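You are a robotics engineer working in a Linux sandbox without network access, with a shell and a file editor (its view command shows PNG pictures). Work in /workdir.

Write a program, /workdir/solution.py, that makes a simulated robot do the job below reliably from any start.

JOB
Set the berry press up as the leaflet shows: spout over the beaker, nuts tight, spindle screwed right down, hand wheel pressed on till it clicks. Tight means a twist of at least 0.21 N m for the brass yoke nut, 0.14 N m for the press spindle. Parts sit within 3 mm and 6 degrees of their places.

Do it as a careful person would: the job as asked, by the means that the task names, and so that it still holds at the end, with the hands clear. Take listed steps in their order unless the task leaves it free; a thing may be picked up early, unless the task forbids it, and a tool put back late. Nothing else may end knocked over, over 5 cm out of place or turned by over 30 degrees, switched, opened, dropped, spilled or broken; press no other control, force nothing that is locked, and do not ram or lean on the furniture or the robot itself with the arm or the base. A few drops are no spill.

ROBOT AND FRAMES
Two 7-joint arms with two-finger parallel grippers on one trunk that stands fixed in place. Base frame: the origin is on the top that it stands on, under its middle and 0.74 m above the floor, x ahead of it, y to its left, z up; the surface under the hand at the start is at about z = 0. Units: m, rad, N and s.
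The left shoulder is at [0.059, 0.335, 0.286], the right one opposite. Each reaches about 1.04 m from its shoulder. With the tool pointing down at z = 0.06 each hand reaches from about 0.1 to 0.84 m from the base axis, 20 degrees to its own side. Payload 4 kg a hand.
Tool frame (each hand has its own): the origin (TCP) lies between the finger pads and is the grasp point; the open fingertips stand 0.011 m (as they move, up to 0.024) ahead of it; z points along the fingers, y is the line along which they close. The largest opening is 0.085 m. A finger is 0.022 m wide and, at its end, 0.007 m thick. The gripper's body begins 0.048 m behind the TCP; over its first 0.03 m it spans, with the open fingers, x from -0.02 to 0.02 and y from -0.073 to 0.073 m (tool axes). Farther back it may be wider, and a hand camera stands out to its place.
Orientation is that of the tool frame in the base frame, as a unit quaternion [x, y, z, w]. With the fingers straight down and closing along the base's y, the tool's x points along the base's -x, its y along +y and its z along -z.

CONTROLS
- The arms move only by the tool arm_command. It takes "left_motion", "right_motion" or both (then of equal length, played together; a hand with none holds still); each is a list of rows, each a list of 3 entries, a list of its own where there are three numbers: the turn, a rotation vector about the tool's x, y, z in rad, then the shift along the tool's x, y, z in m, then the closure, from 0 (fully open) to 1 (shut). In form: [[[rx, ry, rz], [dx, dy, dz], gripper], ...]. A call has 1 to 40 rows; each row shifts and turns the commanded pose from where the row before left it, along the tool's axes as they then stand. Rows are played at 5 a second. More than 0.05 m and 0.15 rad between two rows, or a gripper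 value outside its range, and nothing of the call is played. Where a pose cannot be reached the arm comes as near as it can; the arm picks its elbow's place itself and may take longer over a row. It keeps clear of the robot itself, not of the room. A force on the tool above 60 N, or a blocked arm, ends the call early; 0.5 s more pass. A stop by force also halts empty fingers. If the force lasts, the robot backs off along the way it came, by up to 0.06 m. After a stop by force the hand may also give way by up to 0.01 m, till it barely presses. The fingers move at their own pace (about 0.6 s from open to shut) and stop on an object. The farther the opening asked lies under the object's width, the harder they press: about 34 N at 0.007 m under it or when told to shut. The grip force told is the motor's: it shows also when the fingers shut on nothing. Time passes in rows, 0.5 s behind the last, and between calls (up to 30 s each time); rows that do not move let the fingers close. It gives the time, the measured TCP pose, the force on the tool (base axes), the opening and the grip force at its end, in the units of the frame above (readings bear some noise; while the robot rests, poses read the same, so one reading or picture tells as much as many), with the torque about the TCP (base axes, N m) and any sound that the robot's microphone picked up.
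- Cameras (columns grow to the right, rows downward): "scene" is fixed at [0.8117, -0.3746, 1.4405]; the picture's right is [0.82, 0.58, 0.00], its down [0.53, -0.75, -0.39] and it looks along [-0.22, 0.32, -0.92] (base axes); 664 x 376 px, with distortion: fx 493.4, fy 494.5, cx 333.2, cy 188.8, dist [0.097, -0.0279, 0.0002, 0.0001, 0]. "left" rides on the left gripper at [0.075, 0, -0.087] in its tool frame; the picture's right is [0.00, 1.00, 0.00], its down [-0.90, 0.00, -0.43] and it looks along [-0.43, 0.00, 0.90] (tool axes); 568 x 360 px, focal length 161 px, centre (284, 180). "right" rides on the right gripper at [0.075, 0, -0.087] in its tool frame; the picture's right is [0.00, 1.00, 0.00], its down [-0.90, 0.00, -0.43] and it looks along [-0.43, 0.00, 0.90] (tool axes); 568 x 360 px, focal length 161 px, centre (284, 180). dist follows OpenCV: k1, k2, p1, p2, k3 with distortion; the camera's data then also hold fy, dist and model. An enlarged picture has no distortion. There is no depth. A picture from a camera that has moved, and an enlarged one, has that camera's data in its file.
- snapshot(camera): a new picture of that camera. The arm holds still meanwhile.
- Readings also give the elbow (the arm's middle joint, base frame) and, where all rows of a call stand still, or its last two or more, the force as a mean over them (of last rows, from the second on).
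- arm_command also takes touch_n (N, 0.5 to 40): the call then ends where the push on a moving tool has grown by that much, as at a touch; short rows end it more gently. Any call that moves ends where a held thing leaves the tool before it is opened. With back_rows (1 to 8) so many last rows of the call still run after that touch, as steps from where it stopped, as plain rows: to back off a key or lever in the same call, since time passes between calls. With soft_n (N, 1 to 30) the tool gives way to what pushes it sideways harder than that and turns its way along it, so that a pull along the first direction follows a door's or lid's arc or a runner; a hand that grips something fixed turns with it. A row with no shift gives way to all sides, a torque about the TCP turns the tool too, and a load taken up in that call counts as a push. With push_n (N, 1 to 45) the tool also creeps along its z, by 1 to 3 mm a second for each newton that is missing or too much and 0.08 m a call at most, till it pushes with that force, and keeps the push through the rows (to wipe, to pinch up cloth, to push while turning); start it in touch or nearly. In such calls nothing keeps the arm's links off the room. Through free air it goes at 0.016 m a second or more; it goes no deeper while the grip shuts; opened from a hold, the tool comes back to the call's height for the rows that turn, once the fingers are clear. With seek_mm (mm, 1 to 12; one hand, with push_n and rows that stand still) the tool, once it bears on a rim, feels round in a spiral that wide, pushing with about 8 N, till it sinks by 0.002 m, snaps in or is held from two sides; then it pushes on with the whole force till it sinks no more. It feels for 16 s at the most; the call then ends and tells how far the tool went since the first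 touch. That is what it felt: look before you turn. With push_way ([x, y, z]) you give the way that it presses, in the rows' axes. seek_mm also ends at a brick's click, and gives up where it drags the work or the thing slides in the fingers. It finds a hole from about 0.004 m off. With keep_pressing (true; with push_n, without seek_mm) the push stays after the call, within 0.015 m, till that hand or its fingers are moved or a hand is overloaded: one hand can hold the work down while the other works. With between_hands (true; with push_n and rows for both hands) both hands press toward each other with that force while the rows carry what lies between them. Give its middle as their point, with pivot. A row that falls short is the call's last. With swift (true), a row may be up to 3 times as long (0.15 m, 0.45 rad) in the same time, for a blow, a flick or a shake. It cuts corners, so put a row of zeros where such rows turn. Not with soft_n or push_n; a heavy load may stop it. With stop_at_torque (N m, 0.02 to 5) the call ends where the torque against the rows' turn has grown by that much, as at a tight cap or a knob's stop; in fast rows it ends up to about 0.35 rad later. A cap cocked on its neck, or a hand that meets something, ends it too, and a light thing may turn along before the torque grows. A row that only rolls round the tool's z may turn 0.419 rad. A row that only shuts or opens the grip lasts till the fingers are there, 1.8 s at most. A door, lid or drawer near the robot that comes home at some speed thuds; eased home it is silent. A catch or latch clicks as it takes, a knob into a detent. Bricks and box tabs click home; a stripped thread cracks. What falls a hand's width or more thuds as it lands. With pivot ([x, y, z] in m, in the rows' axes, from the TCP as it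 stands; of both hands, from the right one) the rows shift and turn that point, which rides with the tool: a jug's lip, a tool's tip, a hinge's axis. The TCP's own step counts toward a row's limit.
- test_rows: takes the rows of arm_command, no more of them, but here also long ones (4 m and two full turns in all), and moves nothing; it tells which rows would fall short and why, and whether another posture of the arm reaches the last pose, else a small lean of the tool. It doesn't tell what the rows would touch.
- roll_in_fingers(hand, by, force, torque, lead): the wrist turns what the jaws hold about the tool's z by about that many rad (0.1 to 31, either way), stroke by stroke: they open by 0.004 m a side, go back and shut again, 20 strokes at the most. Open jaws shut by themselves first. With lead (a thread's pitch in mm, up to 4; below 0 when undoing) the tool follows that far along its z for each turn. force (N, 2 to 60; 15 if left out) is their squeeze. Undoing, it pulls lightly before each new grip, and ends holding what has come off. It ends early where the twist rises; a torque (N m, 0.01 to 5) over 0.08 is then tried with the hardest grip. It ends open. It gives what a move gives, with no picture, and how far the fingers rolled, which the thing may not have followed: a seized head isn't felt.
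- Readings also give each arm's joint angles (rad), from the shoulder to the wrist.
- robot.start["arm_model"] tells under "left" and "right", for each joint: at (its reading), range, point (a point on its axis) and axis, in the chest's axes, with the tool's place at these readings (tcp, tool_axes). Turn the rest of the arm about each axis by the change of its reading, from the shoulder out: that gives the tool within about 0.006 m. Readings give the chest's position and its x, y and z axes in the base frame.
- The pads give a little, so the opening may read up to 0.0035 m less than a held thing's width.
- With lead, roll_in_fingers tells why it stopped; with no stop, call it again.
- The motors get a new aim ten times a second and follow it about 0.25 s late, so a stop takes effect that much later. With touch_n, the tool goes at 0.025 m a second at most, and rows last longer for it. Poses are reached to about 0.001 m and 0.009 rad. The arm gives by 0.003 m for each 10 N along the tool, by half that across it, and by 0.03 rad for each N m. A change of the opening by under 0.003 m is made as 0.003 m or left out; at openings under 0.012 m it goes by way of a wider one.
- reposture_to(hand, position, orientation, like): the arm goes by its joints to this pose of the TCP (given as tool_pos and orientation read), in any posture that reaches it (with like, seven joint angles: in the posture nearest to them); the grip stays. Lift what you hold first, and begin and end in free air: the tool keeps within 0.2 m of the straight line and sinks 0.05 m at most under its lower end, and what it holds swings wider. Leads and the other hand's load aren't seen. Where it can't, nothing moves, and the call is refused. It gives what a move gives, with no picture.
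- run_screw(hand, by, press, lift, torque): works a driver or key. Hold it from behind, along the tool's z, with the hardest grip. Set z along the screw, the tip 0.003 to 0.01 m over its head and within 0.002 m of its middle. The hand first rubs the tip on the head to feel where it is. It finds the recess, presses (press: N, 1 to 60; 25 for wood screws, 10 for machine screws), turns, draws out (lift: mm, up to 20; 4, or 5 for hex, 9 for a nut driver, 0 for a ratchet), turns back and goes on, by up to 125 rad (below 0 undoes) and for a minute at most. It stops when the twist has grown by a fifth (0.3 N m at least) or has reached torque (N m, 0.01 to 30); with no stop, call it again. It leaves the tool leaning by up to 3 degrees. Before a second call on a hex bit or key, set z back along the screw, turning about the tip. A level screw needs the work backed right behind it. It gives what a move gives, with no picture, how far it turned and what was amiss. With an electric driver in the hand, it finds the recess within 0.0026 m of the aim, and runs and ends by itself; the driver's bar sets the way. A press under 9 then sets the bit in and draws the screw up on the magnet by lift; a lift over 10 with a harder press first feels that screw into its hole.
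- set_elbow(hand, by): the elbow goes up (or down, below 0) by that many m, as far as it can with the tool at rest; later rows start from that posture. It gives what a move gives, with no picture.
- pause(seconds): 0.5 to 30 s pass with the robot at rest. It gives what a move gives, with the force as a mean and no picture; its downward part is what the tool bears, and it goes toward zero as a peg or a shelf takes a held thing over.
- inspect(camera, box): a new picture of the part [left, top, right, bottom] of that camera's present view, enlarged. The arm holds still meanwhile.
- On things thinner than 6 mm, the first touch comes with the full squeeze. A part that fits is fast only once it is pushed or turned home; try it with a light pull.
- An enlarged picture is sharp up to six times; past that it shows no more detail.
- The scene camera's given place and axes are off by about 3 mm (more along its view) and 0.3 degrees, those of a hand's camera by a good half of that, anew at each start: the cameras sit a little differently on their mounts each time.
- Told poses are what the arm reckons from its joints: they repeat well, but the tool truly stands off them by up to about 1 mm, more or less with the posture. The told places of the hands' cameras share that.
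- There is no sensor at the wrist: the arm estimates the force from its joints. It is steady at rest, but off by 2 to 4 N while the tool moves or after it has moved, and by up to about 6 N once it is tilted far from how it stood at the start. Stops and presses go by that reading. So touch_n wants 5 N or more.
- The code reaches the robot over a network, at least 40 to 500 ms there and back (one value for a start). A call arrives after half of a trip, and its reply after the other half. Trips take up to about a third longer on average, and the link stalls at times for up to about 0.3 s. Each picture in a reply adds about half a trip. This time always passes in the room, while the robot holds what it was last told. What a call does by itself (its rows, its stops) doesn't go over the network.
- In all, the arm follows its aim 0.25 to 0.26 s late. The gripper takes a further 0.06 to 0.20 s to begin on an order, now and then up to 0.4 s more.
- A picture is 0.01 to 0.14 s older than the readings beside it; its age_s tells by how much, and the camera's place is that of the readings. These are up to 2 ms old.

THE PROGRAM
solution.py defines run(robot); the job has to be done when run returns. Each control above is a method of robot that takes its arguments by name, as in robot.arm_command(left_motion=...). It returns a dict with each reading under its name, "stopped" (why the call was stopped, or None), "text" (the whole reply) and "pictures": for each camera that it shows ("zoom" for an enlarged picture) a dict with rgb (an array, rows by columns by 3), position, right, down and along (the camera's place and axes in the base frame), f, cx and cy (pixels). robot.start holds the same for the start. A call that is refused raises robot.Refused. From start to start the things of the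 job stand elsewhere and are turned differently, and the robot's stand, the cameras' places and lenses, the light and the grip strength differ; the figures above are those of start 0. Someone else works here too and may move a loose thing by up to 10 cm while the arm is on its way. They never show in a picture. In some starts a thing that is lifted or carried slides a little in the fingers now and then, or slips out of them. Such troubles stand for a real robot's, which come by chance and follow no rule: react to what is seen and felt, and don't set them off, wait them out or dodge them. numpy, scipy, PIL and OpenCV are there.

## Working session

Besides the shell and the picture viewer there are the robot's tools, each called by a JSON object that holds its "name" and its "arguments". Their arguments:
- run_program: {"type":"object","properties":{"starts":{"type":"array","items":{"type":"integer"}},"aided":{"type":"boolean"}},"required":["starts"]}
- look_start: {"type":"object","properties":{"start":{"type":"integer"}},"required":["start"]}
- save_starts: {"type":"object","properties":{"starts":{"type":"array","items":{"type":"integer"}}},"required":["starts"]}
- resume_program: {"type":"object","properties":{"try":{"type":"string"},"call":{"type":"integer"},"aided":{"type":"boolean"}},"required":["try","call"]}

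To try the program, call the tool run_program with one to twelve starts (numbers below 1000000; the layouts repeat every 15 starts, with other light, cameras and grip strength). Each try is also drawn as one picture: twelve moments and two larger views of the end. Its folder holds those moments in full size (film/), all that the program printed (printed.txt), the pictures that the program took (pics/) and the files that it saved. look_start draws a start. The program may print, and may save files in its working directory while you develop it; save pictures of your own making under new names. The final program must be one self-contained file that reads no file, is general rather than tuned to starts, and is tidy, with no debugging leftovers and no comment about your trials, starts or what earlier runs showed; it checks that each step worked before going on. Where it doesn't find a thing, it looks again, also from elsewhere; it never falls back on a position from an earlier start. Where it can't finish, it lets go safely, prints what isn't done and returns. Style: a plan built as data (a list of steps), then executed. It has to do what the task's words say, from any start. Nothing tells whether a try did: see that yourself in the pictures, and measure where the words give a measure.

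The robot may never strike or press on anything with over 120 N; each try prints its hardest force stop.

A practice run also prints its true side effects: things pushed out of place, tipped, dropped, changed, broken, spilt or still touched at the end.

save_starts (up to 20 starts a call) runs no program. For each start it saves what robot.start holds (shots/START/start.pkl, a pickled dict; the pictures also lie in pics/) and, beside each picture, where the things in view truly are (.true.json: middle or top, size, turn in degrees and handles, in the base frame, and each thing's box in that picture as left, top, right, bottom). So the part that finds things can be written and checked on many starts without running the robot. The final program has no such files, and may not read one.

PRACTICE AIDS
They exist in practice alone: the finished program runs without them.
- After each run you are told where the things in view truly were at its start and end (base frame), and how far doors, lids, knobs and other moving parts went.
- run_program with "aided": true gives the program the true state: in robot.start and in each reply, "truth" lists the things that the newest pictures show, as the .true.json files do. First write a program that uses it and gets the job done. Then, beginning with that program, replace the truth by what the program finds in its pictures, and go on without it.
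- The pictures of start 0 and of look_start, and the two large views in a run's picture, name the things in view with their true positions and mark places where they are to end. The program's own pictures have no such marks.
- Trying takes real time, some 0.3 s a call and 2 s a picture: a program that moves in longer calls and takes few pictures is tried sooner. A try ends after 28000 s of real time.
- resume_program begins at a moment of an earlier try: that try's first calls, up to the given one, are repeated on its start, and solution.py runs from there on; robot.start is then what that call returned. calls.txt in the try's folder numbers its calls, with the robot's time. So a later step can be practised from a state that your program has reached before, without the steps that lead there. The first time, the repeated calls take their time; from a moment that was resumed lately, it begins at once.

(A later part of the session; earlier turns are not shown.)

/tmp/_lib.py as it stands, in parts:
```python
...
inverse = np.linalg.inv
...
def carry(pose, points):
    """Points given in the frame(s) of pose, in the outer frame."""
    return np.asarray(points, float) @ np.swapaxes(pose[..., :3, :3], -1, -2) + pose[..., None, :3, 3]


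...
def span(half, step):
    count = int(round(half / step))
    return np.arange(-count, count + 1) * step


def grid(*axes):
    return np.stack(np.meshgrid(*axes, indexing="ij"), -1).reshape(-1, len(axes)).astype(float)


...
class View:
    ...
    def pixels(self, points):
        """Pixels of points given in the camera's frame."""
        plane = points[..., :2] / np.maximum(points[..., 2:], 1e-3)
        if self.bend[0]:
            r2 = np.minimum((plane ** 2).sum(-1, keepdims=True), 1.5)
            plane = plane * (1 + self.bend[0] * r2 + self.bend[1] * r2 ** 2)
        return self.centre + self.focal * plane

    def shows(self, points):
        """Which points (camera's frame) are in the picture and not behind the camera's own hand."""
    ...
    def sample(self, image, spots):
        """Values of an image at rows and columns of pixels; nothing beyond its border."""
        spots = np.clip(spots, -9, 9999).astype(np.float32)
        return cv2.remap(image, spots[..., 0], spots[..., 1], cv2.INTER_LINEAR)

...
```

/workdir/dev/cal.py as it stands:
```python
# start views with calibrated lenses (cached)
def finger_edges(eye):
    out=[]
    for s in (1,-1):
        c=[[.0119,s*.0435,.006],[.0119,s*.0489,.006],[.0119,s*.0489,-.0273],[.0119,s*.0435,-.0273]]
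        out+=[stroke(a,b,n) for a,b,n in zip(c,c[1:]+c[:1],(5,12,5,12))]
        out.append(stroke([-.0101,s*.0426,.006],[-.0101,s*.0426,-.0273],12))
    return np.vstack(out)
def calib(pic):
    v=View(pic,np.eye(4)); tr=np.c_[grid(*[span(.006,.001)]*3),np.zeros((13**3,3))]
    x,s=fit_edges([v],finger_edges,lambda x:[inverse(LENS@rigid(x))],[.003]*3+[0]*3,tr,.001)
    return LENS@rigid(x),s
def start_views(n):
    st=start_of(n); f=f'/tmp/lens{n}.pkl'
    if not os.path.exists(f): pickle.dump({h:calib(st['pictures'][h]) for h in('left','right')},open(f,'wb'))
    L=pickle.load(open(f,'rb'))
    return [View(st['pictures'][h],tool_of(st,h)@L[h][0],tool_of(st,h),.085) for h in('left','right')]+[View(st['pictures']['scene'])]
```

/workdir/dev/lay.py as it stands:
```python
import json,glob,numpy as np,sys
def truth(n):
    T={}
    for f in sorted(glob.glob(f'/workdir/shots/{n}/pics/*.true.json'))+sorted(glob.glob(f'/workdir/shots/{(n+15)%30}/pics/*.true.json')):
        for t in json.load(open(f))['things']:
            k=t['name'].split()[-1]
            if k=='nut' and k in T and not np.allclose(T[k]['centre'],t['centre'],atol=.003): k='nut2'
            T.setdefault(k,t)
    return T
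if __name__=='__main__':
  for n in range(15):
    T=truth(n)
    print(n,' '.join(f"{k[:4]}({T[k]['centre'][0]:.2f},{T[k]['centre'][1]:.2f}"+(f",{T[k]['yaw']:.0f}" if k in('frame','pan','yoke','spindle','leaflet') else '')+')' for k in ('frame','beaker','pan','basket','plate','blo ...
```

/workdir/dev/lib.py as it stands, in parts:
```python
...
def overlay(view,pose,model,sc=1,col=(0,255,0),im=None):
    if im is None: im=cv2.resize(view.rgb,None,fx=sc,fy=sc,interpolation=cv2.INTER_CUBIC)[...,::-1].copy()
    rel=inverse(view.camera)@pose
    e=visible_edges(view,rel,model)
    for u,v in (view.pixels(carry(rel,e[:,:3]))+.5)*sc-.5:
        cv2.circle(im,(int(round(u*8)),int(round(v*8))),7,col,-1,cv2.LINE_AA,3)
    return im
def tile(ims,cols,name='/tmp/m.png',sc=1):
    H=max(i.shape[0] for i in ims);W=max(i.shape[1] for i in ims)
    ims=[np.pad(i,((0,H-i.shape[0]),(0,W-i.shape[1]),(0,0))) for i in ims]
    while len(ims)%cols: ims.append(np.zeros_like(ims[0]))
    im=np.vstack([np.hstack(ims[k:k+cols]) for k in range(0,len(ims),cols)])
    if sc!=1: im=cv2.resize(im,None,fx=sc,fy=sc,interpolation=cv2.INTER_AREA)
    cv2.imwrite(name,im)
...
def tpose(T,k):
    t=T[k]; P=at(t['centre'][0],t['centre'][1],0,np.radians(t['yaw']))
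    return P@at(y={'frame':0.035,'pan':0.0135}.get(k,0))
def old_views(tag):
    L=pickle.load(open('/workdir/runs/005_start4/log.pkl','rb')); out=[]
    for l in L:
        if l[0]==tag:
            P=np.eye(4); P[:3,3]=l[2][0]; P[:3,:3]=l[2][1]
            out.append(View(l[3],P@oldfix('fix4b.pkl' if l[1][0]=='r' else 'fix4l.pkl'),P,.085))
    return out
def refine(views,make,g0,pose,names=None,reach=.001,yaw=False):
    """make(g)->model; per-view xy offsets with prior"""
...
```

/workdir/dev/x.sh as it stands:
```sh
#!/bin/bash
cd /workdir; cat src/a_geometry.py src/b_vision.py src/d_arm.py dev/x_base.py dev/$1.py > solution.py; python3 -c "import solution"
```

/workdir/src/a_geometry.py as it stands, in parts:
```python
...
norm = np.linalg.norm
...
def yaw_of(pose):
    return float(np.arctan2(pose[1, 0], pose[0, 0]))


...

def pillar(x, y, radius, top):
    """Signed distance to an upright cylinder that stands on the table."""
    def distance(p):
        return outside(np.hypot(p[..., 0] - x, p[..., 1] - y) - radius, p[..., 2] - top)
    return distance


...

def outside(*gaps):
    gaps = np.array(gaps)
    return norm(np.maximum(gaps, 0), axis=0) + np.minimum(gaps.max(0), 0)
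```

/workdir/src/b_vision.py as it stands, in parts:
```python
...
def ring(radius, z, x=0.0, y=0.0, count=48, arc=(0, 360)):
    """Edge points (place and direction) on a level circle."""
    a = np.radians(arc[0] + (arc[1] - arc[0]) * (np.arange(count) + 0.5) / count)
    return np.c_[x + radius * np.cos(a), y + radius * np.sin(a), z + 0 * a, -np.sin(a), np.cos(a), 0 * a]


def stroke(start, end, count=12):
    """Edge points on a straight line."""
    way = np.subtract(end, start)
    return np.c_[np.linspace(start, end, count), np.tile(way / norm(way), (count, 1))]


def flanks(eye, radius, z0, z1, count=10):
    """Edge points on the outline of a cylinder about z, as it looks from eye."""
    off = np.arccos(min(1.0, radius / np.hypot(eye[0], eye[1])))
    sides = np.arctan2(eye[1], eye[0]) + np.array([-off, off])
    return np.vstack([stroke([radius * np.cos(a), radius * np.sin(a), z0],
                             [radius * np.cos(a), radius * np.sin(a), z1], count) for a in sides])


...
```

View /tmp/m.png

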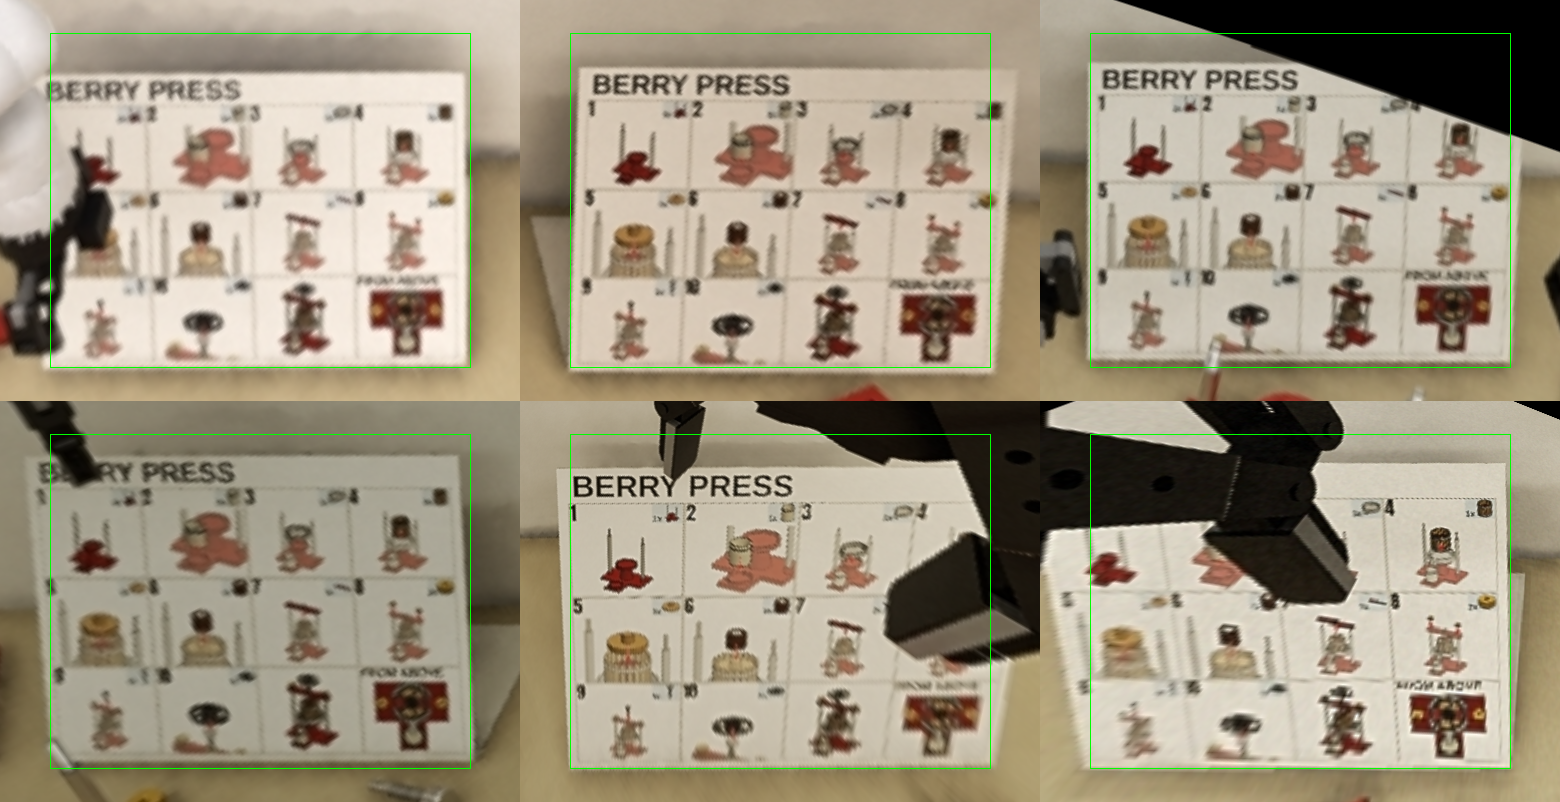

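```bash
cd /workdir; python3 - <<'E'
exec(open('/workdir/dev/lib.py').read()); exec(open('/workdir/dev/cal.py').read())
ims=[]
for n,k in ((0,2),(3,2),(12,2),(12,0),(3,1),(20,0)):
    v=start_views(n)[k]; P=tpose(truth_of(n),'leaflet')
    S,X=np.meshgrid(np.arange(1.1,-.1,-.004),np.arange(-.26,.26,.00125),indexing='ij')
    pts=np.stack([X,-.0965+.135*S,.265*S],-1)
    im=v.sample(v.rgb,v.pixels(carry(inverse(v.camera)@P,pts.reshape(-1,3)).reshape(pts.shape)))[...,::-1].copy()
    cv2.rectangle(im,(40,25),(376,275),(0,255,0),1); ims.append(im)
tile(ims,3,'/tmp/m2.png')
L=pickle.load(open('/workdir/runs/005_start4/log.pkl','rb'))
print([(l[0],l[1][0]) for l in L])
E
```

```text
[('block', 'r'), ('block', 'r'), ('block', 'r'), ('block', 'r'), ('block', 'r'), ('block', 'r'), ('block', 'r'), ('block', 'r'), ('block', 'r'), ('block', 'r'), ('block', 'r'), ('block', 'r'), ('block', 'r'), ('block', 'r'), ('plate', 'r'), ('plate', 'r'), ('wheel', 'r'), ('wheel', 'r'), ('basket', 'r'), ('basket', 'r'), ('frame', 'r'), ('frame', 'r'), ('frame', 'r'), ('stud', 'r'), ('stud', 'r'), ('stud', 'r'), ('stud', 'r'), ('frame', 'r'), ('frame', 'r'), ('frame', 'r'), ('spindle', 'r'), ('spindle', 'r'), ('pan', 'l'), ('pan', 'l'), ('pan', 'l'), ('pan', 'l'), ('pan', 'l'), ('pan', 'l'), ('pan', 'l'), ('pan', 'l'), ('pan', 'l'), ('pan', 'l'), ('pan', 'l'), ('pan', 'l'), ('pan', 'l'), ('pan', 'l'), ('pan', 'l'), ('pan', 'l'), ('yoke', 'l'), ('yoke', 'l'), ('yoke', 'l'), ('yoke', 'l')]
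```

View /tmp/m2.png

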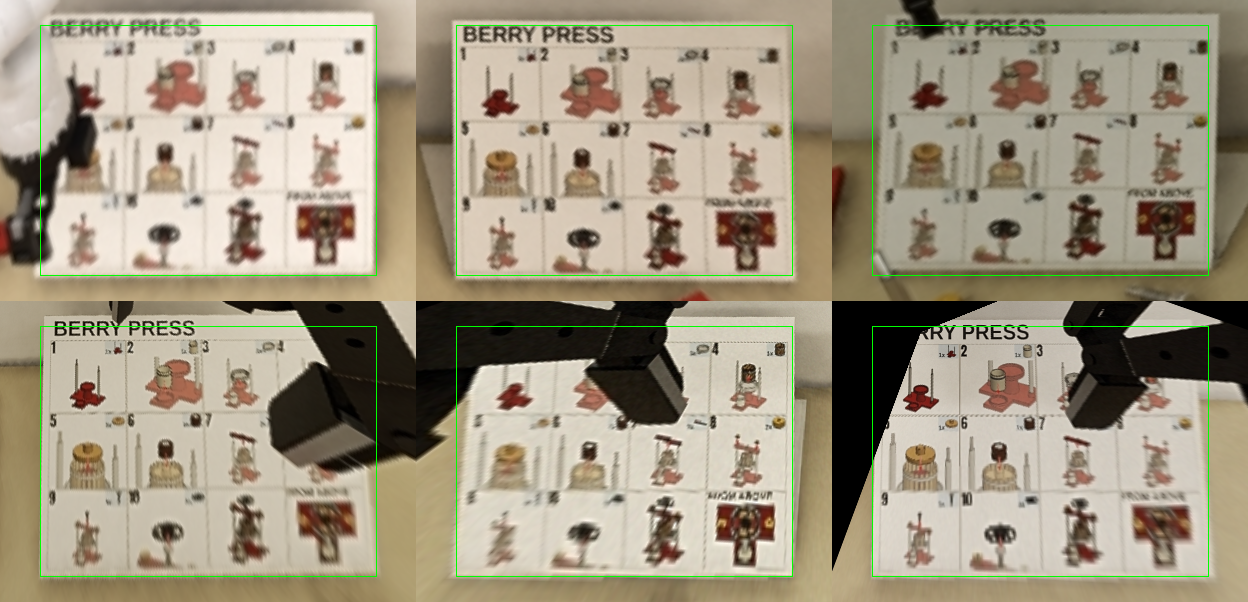

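```bash
cd /workdir; python3 - <<'E'
s=open('src/a_geometry.py').read()
i=s.index('def pillar')
s=s[:i]+'''def outside(*gaps):
    """Signed distance to a solid, from the signed gaps to its faces."""
    gaps = np.array(gaps)
    return norm(np.maximum(gaps, 0), axis=0) + np.minimum(gaps.max(0), 0)


def drum(radius, z0, z1, x=0.0, y=0.0, bore=-1.0):
    """Signed distance to a cylinder, or a tube, along z."""
    def distance(p):
        r = np.hypot(p[..., 0] - x, p[..., 1] - y)
        return outside(np.maximum(r - radius, bore - r), np.maximum(z0 - p[..., 2], p[..., 2] - z1))
    return distance


def brick(x0, x1, y0, y1, z0, z1):
    """Signed distance to a box."""
    def distance(p):
        return outside(*np.moveaxis(np.maximum([x0, y0, z0] - p, p - [x1, y1, z1]), -1, 0))
    return distance


'''
open('src/a_geometry.py','w').write(s)
s=open('src/b_vision.py').read()
s=s.replace('''def flanks(''','''def border(x0, x1, y0, y1, z, step=0.005):
    """Edge points on a level rectangle."""
    corners = np.array([[x0, y0, z], [x1, y0, z], [x1, y1, z], [x0, y1, z], [x0, y0, z]])
    return np.vstack([stroke(a, b, int(norm(b - a) / step) + 3)[1:-1] for a, b in zip(corners, corners[1:])])


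def facing(eye, radius, z, count=12, half=70):
    """Edge points on that arc of a level circle about z which faces eye."""
    middle = np.degrees(np.arctan2(eye[1], eye[0]))
    return ring(radius, z, count=count, arc=(middle - half, middle + half))


def flanks(''')
s=s.replace('''def flanks(eye, radius, z0, z1, count=10):
    """Edge points on the outline of a cylinder about z, as it looks from eye."""
    off = np.arccos(min(1.0, radius / np.hypot(eye[0], eye[1])))
    sides = np.arctan2(eye[1], eye[0]) + np.array([-off, off])
    return np.vstack([stroke([radius * np.cos(a), radius * np.sin(a), z0],
                             [radius * np.cos(a), radius * np.sin(a), z1], count) for a in sides])
''','''def flanks(eye, radius, z0, z1, count=10, x=0.0):
    """Edge points on the outline of a cylinder along z, as it looks from eye."""
    off = np.arccos(min(1.0, radius / np.hypot(eye[0] - x, eye[1])))
    sides = np.arctan2(eye[1], eye[0] - x) + np.array([-off, off])
    return np.vstack([stroke([x + radius * np.cos(a), radius * np.sin(a), z0],
                             [x + radius * np.cos(a), radius * np.sin(a), z1], count) for a in sides])
''')
open('src/b_vision.py','w').write(s)
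E
cat > /tmp/t1.py <<'E'
exec(open('/workdir/dev/lib.py').read())
T=truth_of(4)
def frame_make(g):
    xb,yb,yf,zb,xf,yt,ro,ri,zp,r1,r2,zr,yr=g
    def m(eye):
        return np.vstack([stroke([-xb+.004,yb,zb],[xb-.004,yb,zb],24),*[stroke([s*xb,yf+.004,zb],[s*xb,yb-.004,zb],14) for s in(1,-1)],
          *[stroke([s*(xf+.004),yf,zb],[s*(xb-.004),yf,zb],10) for s in(1,-1)],*[stroke([s*xf,yt+.004,zb],[s*xf,yf-.004,zb],12) for s in(1,-1)],stroke([-xf+.004,yt,zb],[xf-.004,yt,zb],12),
          ring(ro,zp),ring(ri,zp),ring(r1,zr,y=yr,count=32),ring(r2,zr,y=yr,count=32),*[flanks(eye,.007,.1,.195,10,x) for x in(.078,-.078)]])
    return m
V=old_views('frame'); P=tpose(T,'frame')
g=[.094,.054,-.041,.014,.035,-.124,.0455,.039,.087,.028,.0307,.0225,-.088]
g,P=refine(V,frame_make,g,P,yaw=True,reach=.0015)
g,P=refine(V,frame_make,g,P,yaw=True)
tile([overlay(v,P,frame_make(g)) for v in V],3); print(P[:3,3],np.degrees(yaw_of(P)),T['frame'])
E
python3 /tmp/t1.py
```

```text
g [  93.99   53.95  -40.77   13.74   35.25 -123.82   45.65   38.18   85.57   27.86   30.61   22.44  -87.73] pose [ 0.0004 -0.      0.0028] support 0.71
g [  94.     53.93  -40.14   13.69   35.25 -123.89   45.8    38.25   84.97   27.86   30.59   22.43  -87.76] pose [-0.      0.     -0.0001] support 0.71
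[ 0.4613 -0.0651  0.    ] -100.84533154788609 {'name': 'berry press frame', 'centre': [0.427, -0.058, 0.116], 'size': [0.19, 0.18, 0.231], 'yaw': -101.0, 'tilt': 0, 'foot_top_z': [0.0, 0.231], 'box': [67, 98, 229, 195]}
```

View /tmp/m.png

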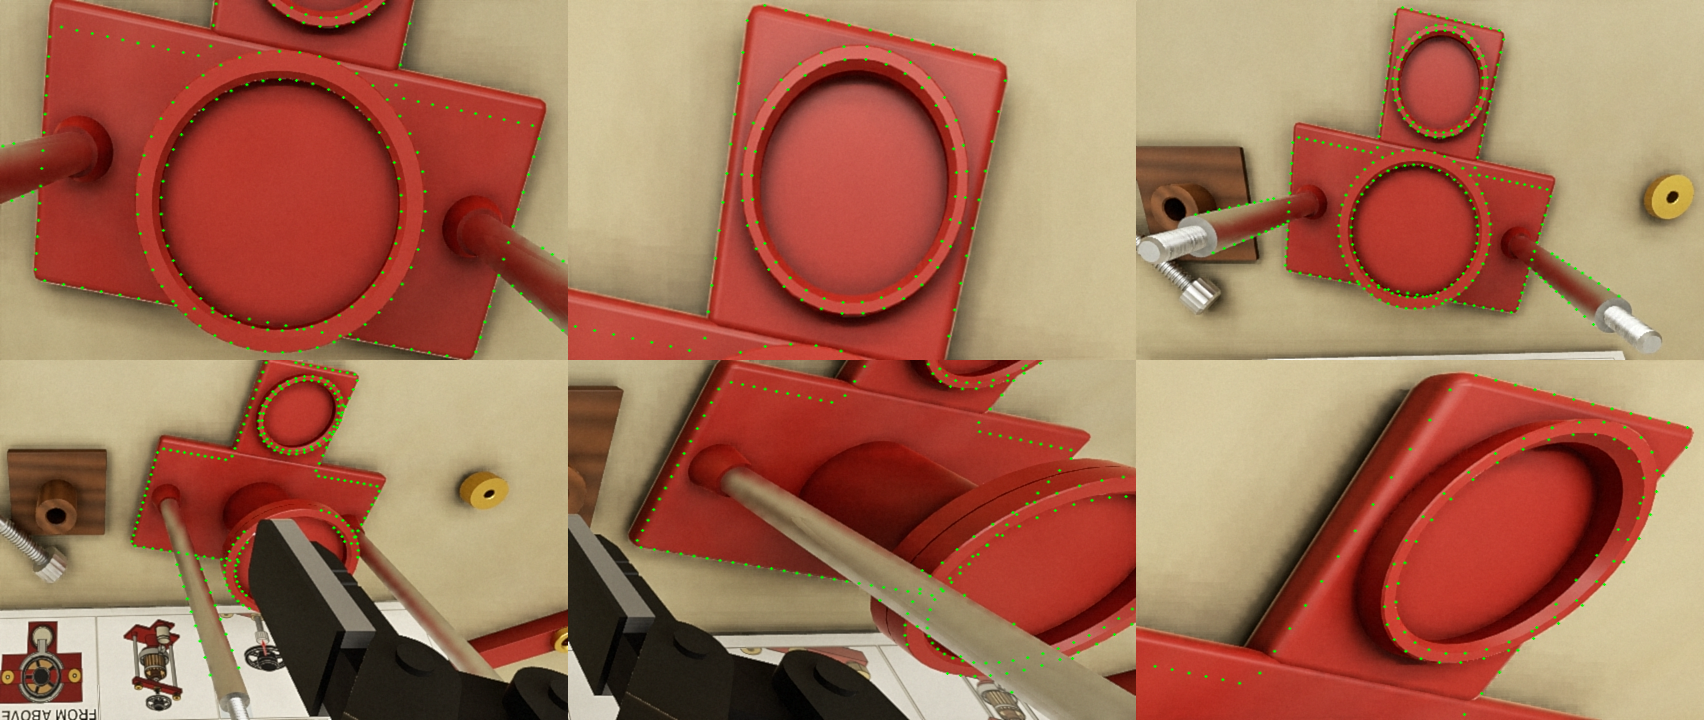

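```bash
cd /workdir; cat > /tmp/t1.py <<'E'
exec(open('/workdir/dev/lib.py').read())
T=truth_of(4)
def frame_make(g):
    ro,ri,zp,rf,zf=g
    xb,yb,yf,zb,xf,yt,r1,r2,zr,yr=.094,.054,-.054,.0135,.0353,-.124,.0279,.0306,.0224,-.0878
    def m(eye):
        return np.vstack([stroke([-xb+.004,yb,zb],[xb-.004,yb,zb],24),*[stroke([s*xb,yf+.004,zb],[s*xb,yb-.004,zb],14) for s in(1,-1)],
          *[stroke([s*(xf+.004),yf,zb],[s*(xb-.004),yf,zb],10) for s in(1,-1)],*[stroke([s*xf,yt+.004,zb],[s*xf,yf-.004,zb],12) for s in(1,-1)],stroke([-xf+.004,yt,zb],[xf-.004,yt,zb],12),
          ring(ro,zp),ring(ri,zp),ring(rf,zf),ring(r1,zr,y=yr,count=32),ring(r2,zr,y=yr,count=32),*[flanks(eye,.007,.1,.195,10,x) for x in(.078,-.078)]])
    return m
V=old_views('frame'); P=tpose(T,'frame')
g=[.0455,.041,.087,.04,.078]
g,P=refine(V,frame_make,g,P,yaw=True,reach=.0012)
g,P=refine(V,frame_make,g,P,yaw=True)
ims=[overlay(v,P,frame_make(g)) for v in (V[0],V[2],V[4])]; print(P[:3,3],np.degrees(yaw_of(P)),T['frame'])
def stud_make(g):
    r,zs,rs,zt,rt=g
    return lambda eye:np.vstack([np.vstack([ring(r,zs,x,count=16),ring(rt,zt,x,count=12),flanks(eye,rs,.203,.229,8,x),flanks(eye,.007,.15,.198,8,x)]) for x in(.078,-.078)])
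V=old_views('stud'); g,P2=refine(V,stud_make,[.0065,.2,.004,.231,.0033],P,yaw=True,reach=.0007)
ims+=[overlay(v,P2,stud_make(g)) for v in V[:3]]
for k,mk,g in (('basket',lambda g:lambda eye:np.vstack([ring(g[0],g[2]),ring(g[1],g[2]),facing(eye,g[3],0),flanks(eye,g[3],.005,.07)]),[.0411,.0372,.075,.0411]),
   ('plate',lambda g:lambda eye:np.vstack([ring(g[0],g[1]),ring(g[2],g[3],count=20),flanks(eye,g[4],.014,.026,4)]),[.036,.012,.009,.028,.011]),
   ('wheel',lambda g:lambda eye:np.vstack([ring(g[0],g[1]),ring(g[2],g[3]),ring(g[4],g[5],count=24),ring(g[6],g[7],count=24)]),[.047,.0093,.04,.01,.021,.024,.018,.027])):
    V=old_views(k); g,P=refine(V,mk,g,tpose(T,k)); ims+=[overlay(v,P,mk(g)) for v in V]
tile(ims,3)
E
python3 /tmp/t1.py
```

```text
g [45.45 40.33 86.46 39.85 77.83] pose [0.0004 0.0001 0.0027] support 0.69
g [45.6  40.45 85.49 39.7  77.94] pose [ 0.      0.     -0.0001] support 0.7
[ 0.4614 -0.0651  0.    ] -100.84760425300418 {'name': 'berry press frame', 'centre': [0.427, -0.058, 0.116], 'size': [0.19, 0.18, 0.231], 'yaw': -101.0, 'tilt': 0, 'foot_top_z': [0.0, 0.231], 'box': [67, 98, 229, 195]}
g [  7.05 200.64   3.99 231.63   2.98] pose [-0.0003 -0.0001  0.003 ] support 0.96
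g [41.13 37.18 74.98 41.34] pose [ 0.     -0.0003  0.    ] support 0.77
g [36.06 11.98  9.01 28.04 11.02] pose [-0.0004 -0.0001 -0.    ] support 0.97
g [47.01  9.2  39.89  9.9  21.02 23.76 18.04 26.81] pose [ 0.0005  0.0004 -0.    ] support 0.96
```

View /tmp/m.png

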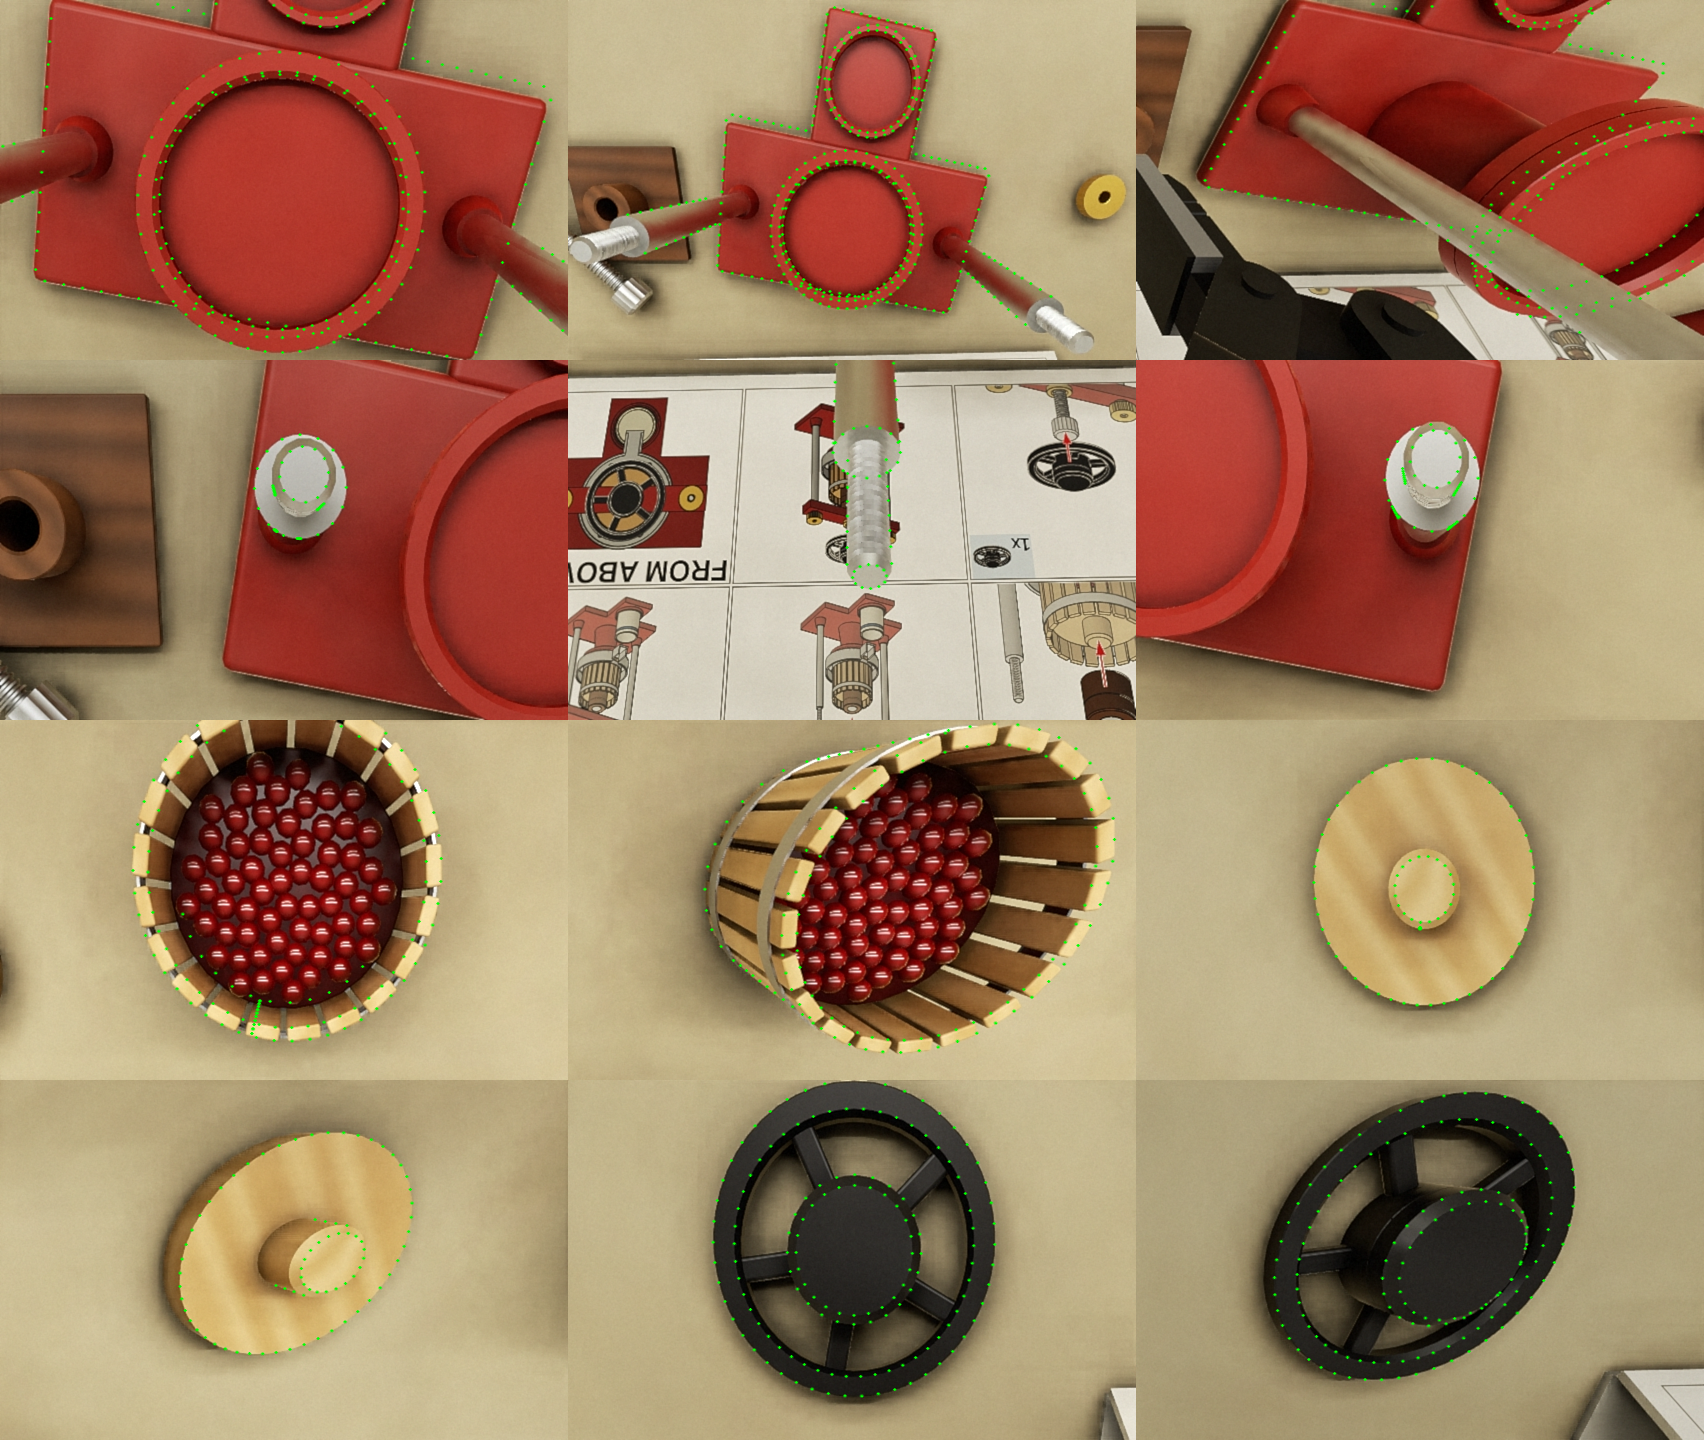

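```bash
cd /workdir; cat > dev/col.py <<'E'
exec(open('/workdir/dev/lib.py').read()); exec(open('/workdir/dev/cal.py').read())
def logs(v): return np.log(cv2.GaussianBlur(v.rgb.astype(np.float32),(0,0),.6)+12)
def feats(L): return np.stack([L[...,0]-L[...,1],L[...,1]-L[...,2],L.mean(-1)],-1)
def disc(r1,r0=0,x=0,y=0):
    p=grid(span(r1,.002),span(r1,.002)); r=norm(p,axis=1); return p[(r<=r1)&(r>=r0)]+[x,y]
def patch(x0,x1,y0,y1): return grid(np.arange(x0,x1,.002),np.arange(y0,y1,.002))
S={'frame':[('red',.014,patch(-.06,.06,-.04,.04))],'yoke':[('red',.016,patch(.025,.065,-.008,.008)),('brass2',.022,disc(.013,.009))],
 'beaker':[('white',.055,disc(.023))],'pan':[('steel',.02,disc(.04))],'basket':[('berry',.05,disc(.015)),('stave',.075,disc(.041,.037))],'plate':[('wood',.012,disc(.03,.014))],
 'block':[('brown2',.03,disc(.018,.013)),('disc',.03,disc(.006))],'nut':[('brass',.017,disc(.012,.007))],'nut2':[('brass',.017,disc(.012,.007))],'wheel':[('black',.027,disc(.015))],
 'holder':[('brown',.01,disc(.035,.022))]}
D={}; TB=[]
for n in range(30):
    T=truth_of(n)
    for k,v in enumerate(start_views(n)):
        F=feats(logs(v))
        def samp(P,z,pts):
            q=carry(inverse(v.camera)@P,np.c_[pts,np.full(len(pts),z)]); m=v.shows(q)
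            return v.sample(F,v.pixels(q)[None])[0][m] if m.any() else np.zeros((0,3))
        g=grid(np.arange(.15,.75,.01),np.arange(-.2,.2,.01)); cs=np.array([t['centre'][:2] for t in T.values()])
        g=g[norm(g[:,None]-cs,axis=2).min(1)>.07]
        t=samp(np.eye(4),0,g); t=t[(t[:,1]>.12)&(t[:,0]<.25)]
        tb=np.median(t,0); TB.append(tb); D.setdefault('table',[]).append(t-tb)
        for name,ls in S.items():
            for c,z,pts in ls:
                s=samp(tpose(T,name),z,pts)
                if len(s)>.8*len(pts): D.setdefault(c,[]).append(s-tb)
        P=tpose(T,'leaflet'); s=samp(P,.006,patch(-.2,.2,-.0935,-.092))
        if len(s)>20: D.setdefault('paper',[]).append(s-tb)
TB=np.array(TB); print('table abs',TB.mean(0),TB.std(0),TB.min(0),TB.max(0))
for c,l in D.items():
    med=np.array([np.median(s,0) for s in l]); a=np.vstack(l)
    print(f'{c:7s}',len(l),'med',np.median(a,0).round(2),'mad',(1.48*np.median(abs(a-np.median(a,0)),0)).round(3),'p10',np.percentile(med,10,0).round(2),'p90',np.percentile(med,90,0).round(2))
pickle.dump(D,open('/tmp/D.pkl','wb'))
im=np.full((700,1400,3),255,np.uint8); rng=np.random.default_rng(0)
cols=dict(table=(0,160,0),red=(0,0,255),brass2=(0,220,220),white=(255,200,200),steel=(200,100,0),berry=(128,0,128),stave=(150,150,255),wood=(0,128,255),brown2=(0,50,100),disc=(255,0,0),brass=(0,180,180),black=(0,0,0),brown=(50,80,130),paper=(255,0,255))
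for c,l in D.items():
    a=np.vstack(l); a=a[rng.choice(len(a),900)]
    for p in a:
        cv2.circle(im,(int(150+p[0]*420),int(420-p[1]*400)),1,cols[c],-1); cv2.circle(im,(int(950+p[1]*400),int(150-p[2]*250)),1,cols[c],-1)
cv2.imwrite('/tmp/m.png',im)
E
python3 dev/col.py
```

```text
table abs [0.085  0.2343 5.1976] [0.0267 0.0387 0.1053] [0.0263 0.153  4.8059] [0.1622 0.3276 5.4166]
table   90 med [0. 0. 0.] mad [0.011 0.023 0.054] p10 [-0. -0. -0.] p90 [0. 0. 0.]
red     166 med [ 1.01 -0.02 -0.85] mad [0.159 0.062 0.252] p10 [ 0.63 -0.08 -0.94] p90 [ 1.08  0.04 -0.57]
white   75 med [-0.01 -0.05 -0.48] mad [0.03  0.07  0.412] p10 [-0.03 -0.09 -0.78] p90 [ 0.02  0.03 -0.32]
berry   79 med [ 0.78 -0.15 -1.02] mad [0.254 0.052 0.279] p10 [ 0.29 -0.2  -1.26] p90 [ 1.01 -0.02 -0.66]
stave   70 med [ 0.06  0.06 -0.13] mad [0.061 0.064 0.232] p10 [ 0.02  0.01 -0.35] p90 [0.11 0.1  0.01]
brown2  65 med [ 0.18  0.07 -0.52] mad [0.112 0.094 0.251] p10 [ 0.05 -0.01 -0.71] p90 [ 0.26  0.16 -0.25]
disc    67 med [-0.04 -0.15  0.06] mad [0.031 0.042 0.13 ] p10 [-0.07 -0.21 -0.26] p90 [ 0.05 -0.1   0.3 ]
brass   165 med [ 0.07  0.39 -0.17] mad [0.068 0.184 0.224] p10 [-0.01  0.19 -0.34] p90 [0.13 0.57 0.1 ]
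brown   76 med [ 0.32  0.17 -0.89] mad [0.066 0.097 0.224] p10 [ 0.25  0.07 -1.01] p90 [ 0.36  0.24 -0.67]
paper   90 med [-0.03 -0.13  0.13] mad [0.013 0.027 0.065] p10 [-0.05 -0.17  0.03] p90 [-0.02 -0.1   0.21]
wood    67 med [ 0.07  0.14 -0.03] mad [0.023 0.05  0.067] p10 [ 0.05  0.1  -0.09] p90 [0.09 0.19 0.01]
brass2  75 med [ 0.16  0.39 -0.33] mad [0.107 0.135 0.231] p10 [ 0.08  0.26 -0.65] p90 [ 0.29  0.51 -0.1 ]
steel   47 med [-0.06 -0.18  0.05] mad [0.012 0.022 0.136] p10 [-0.07 -0.2  -0.09] p90 [-0.04 -0.15  0.27]
black   52 med [-0.02 -0.13 -1.32] mad [0.025 0.039 0.123] p10 [-0.04 -0.17 -1.46] p90 [ 0.01 -0.1  -0.97]
```

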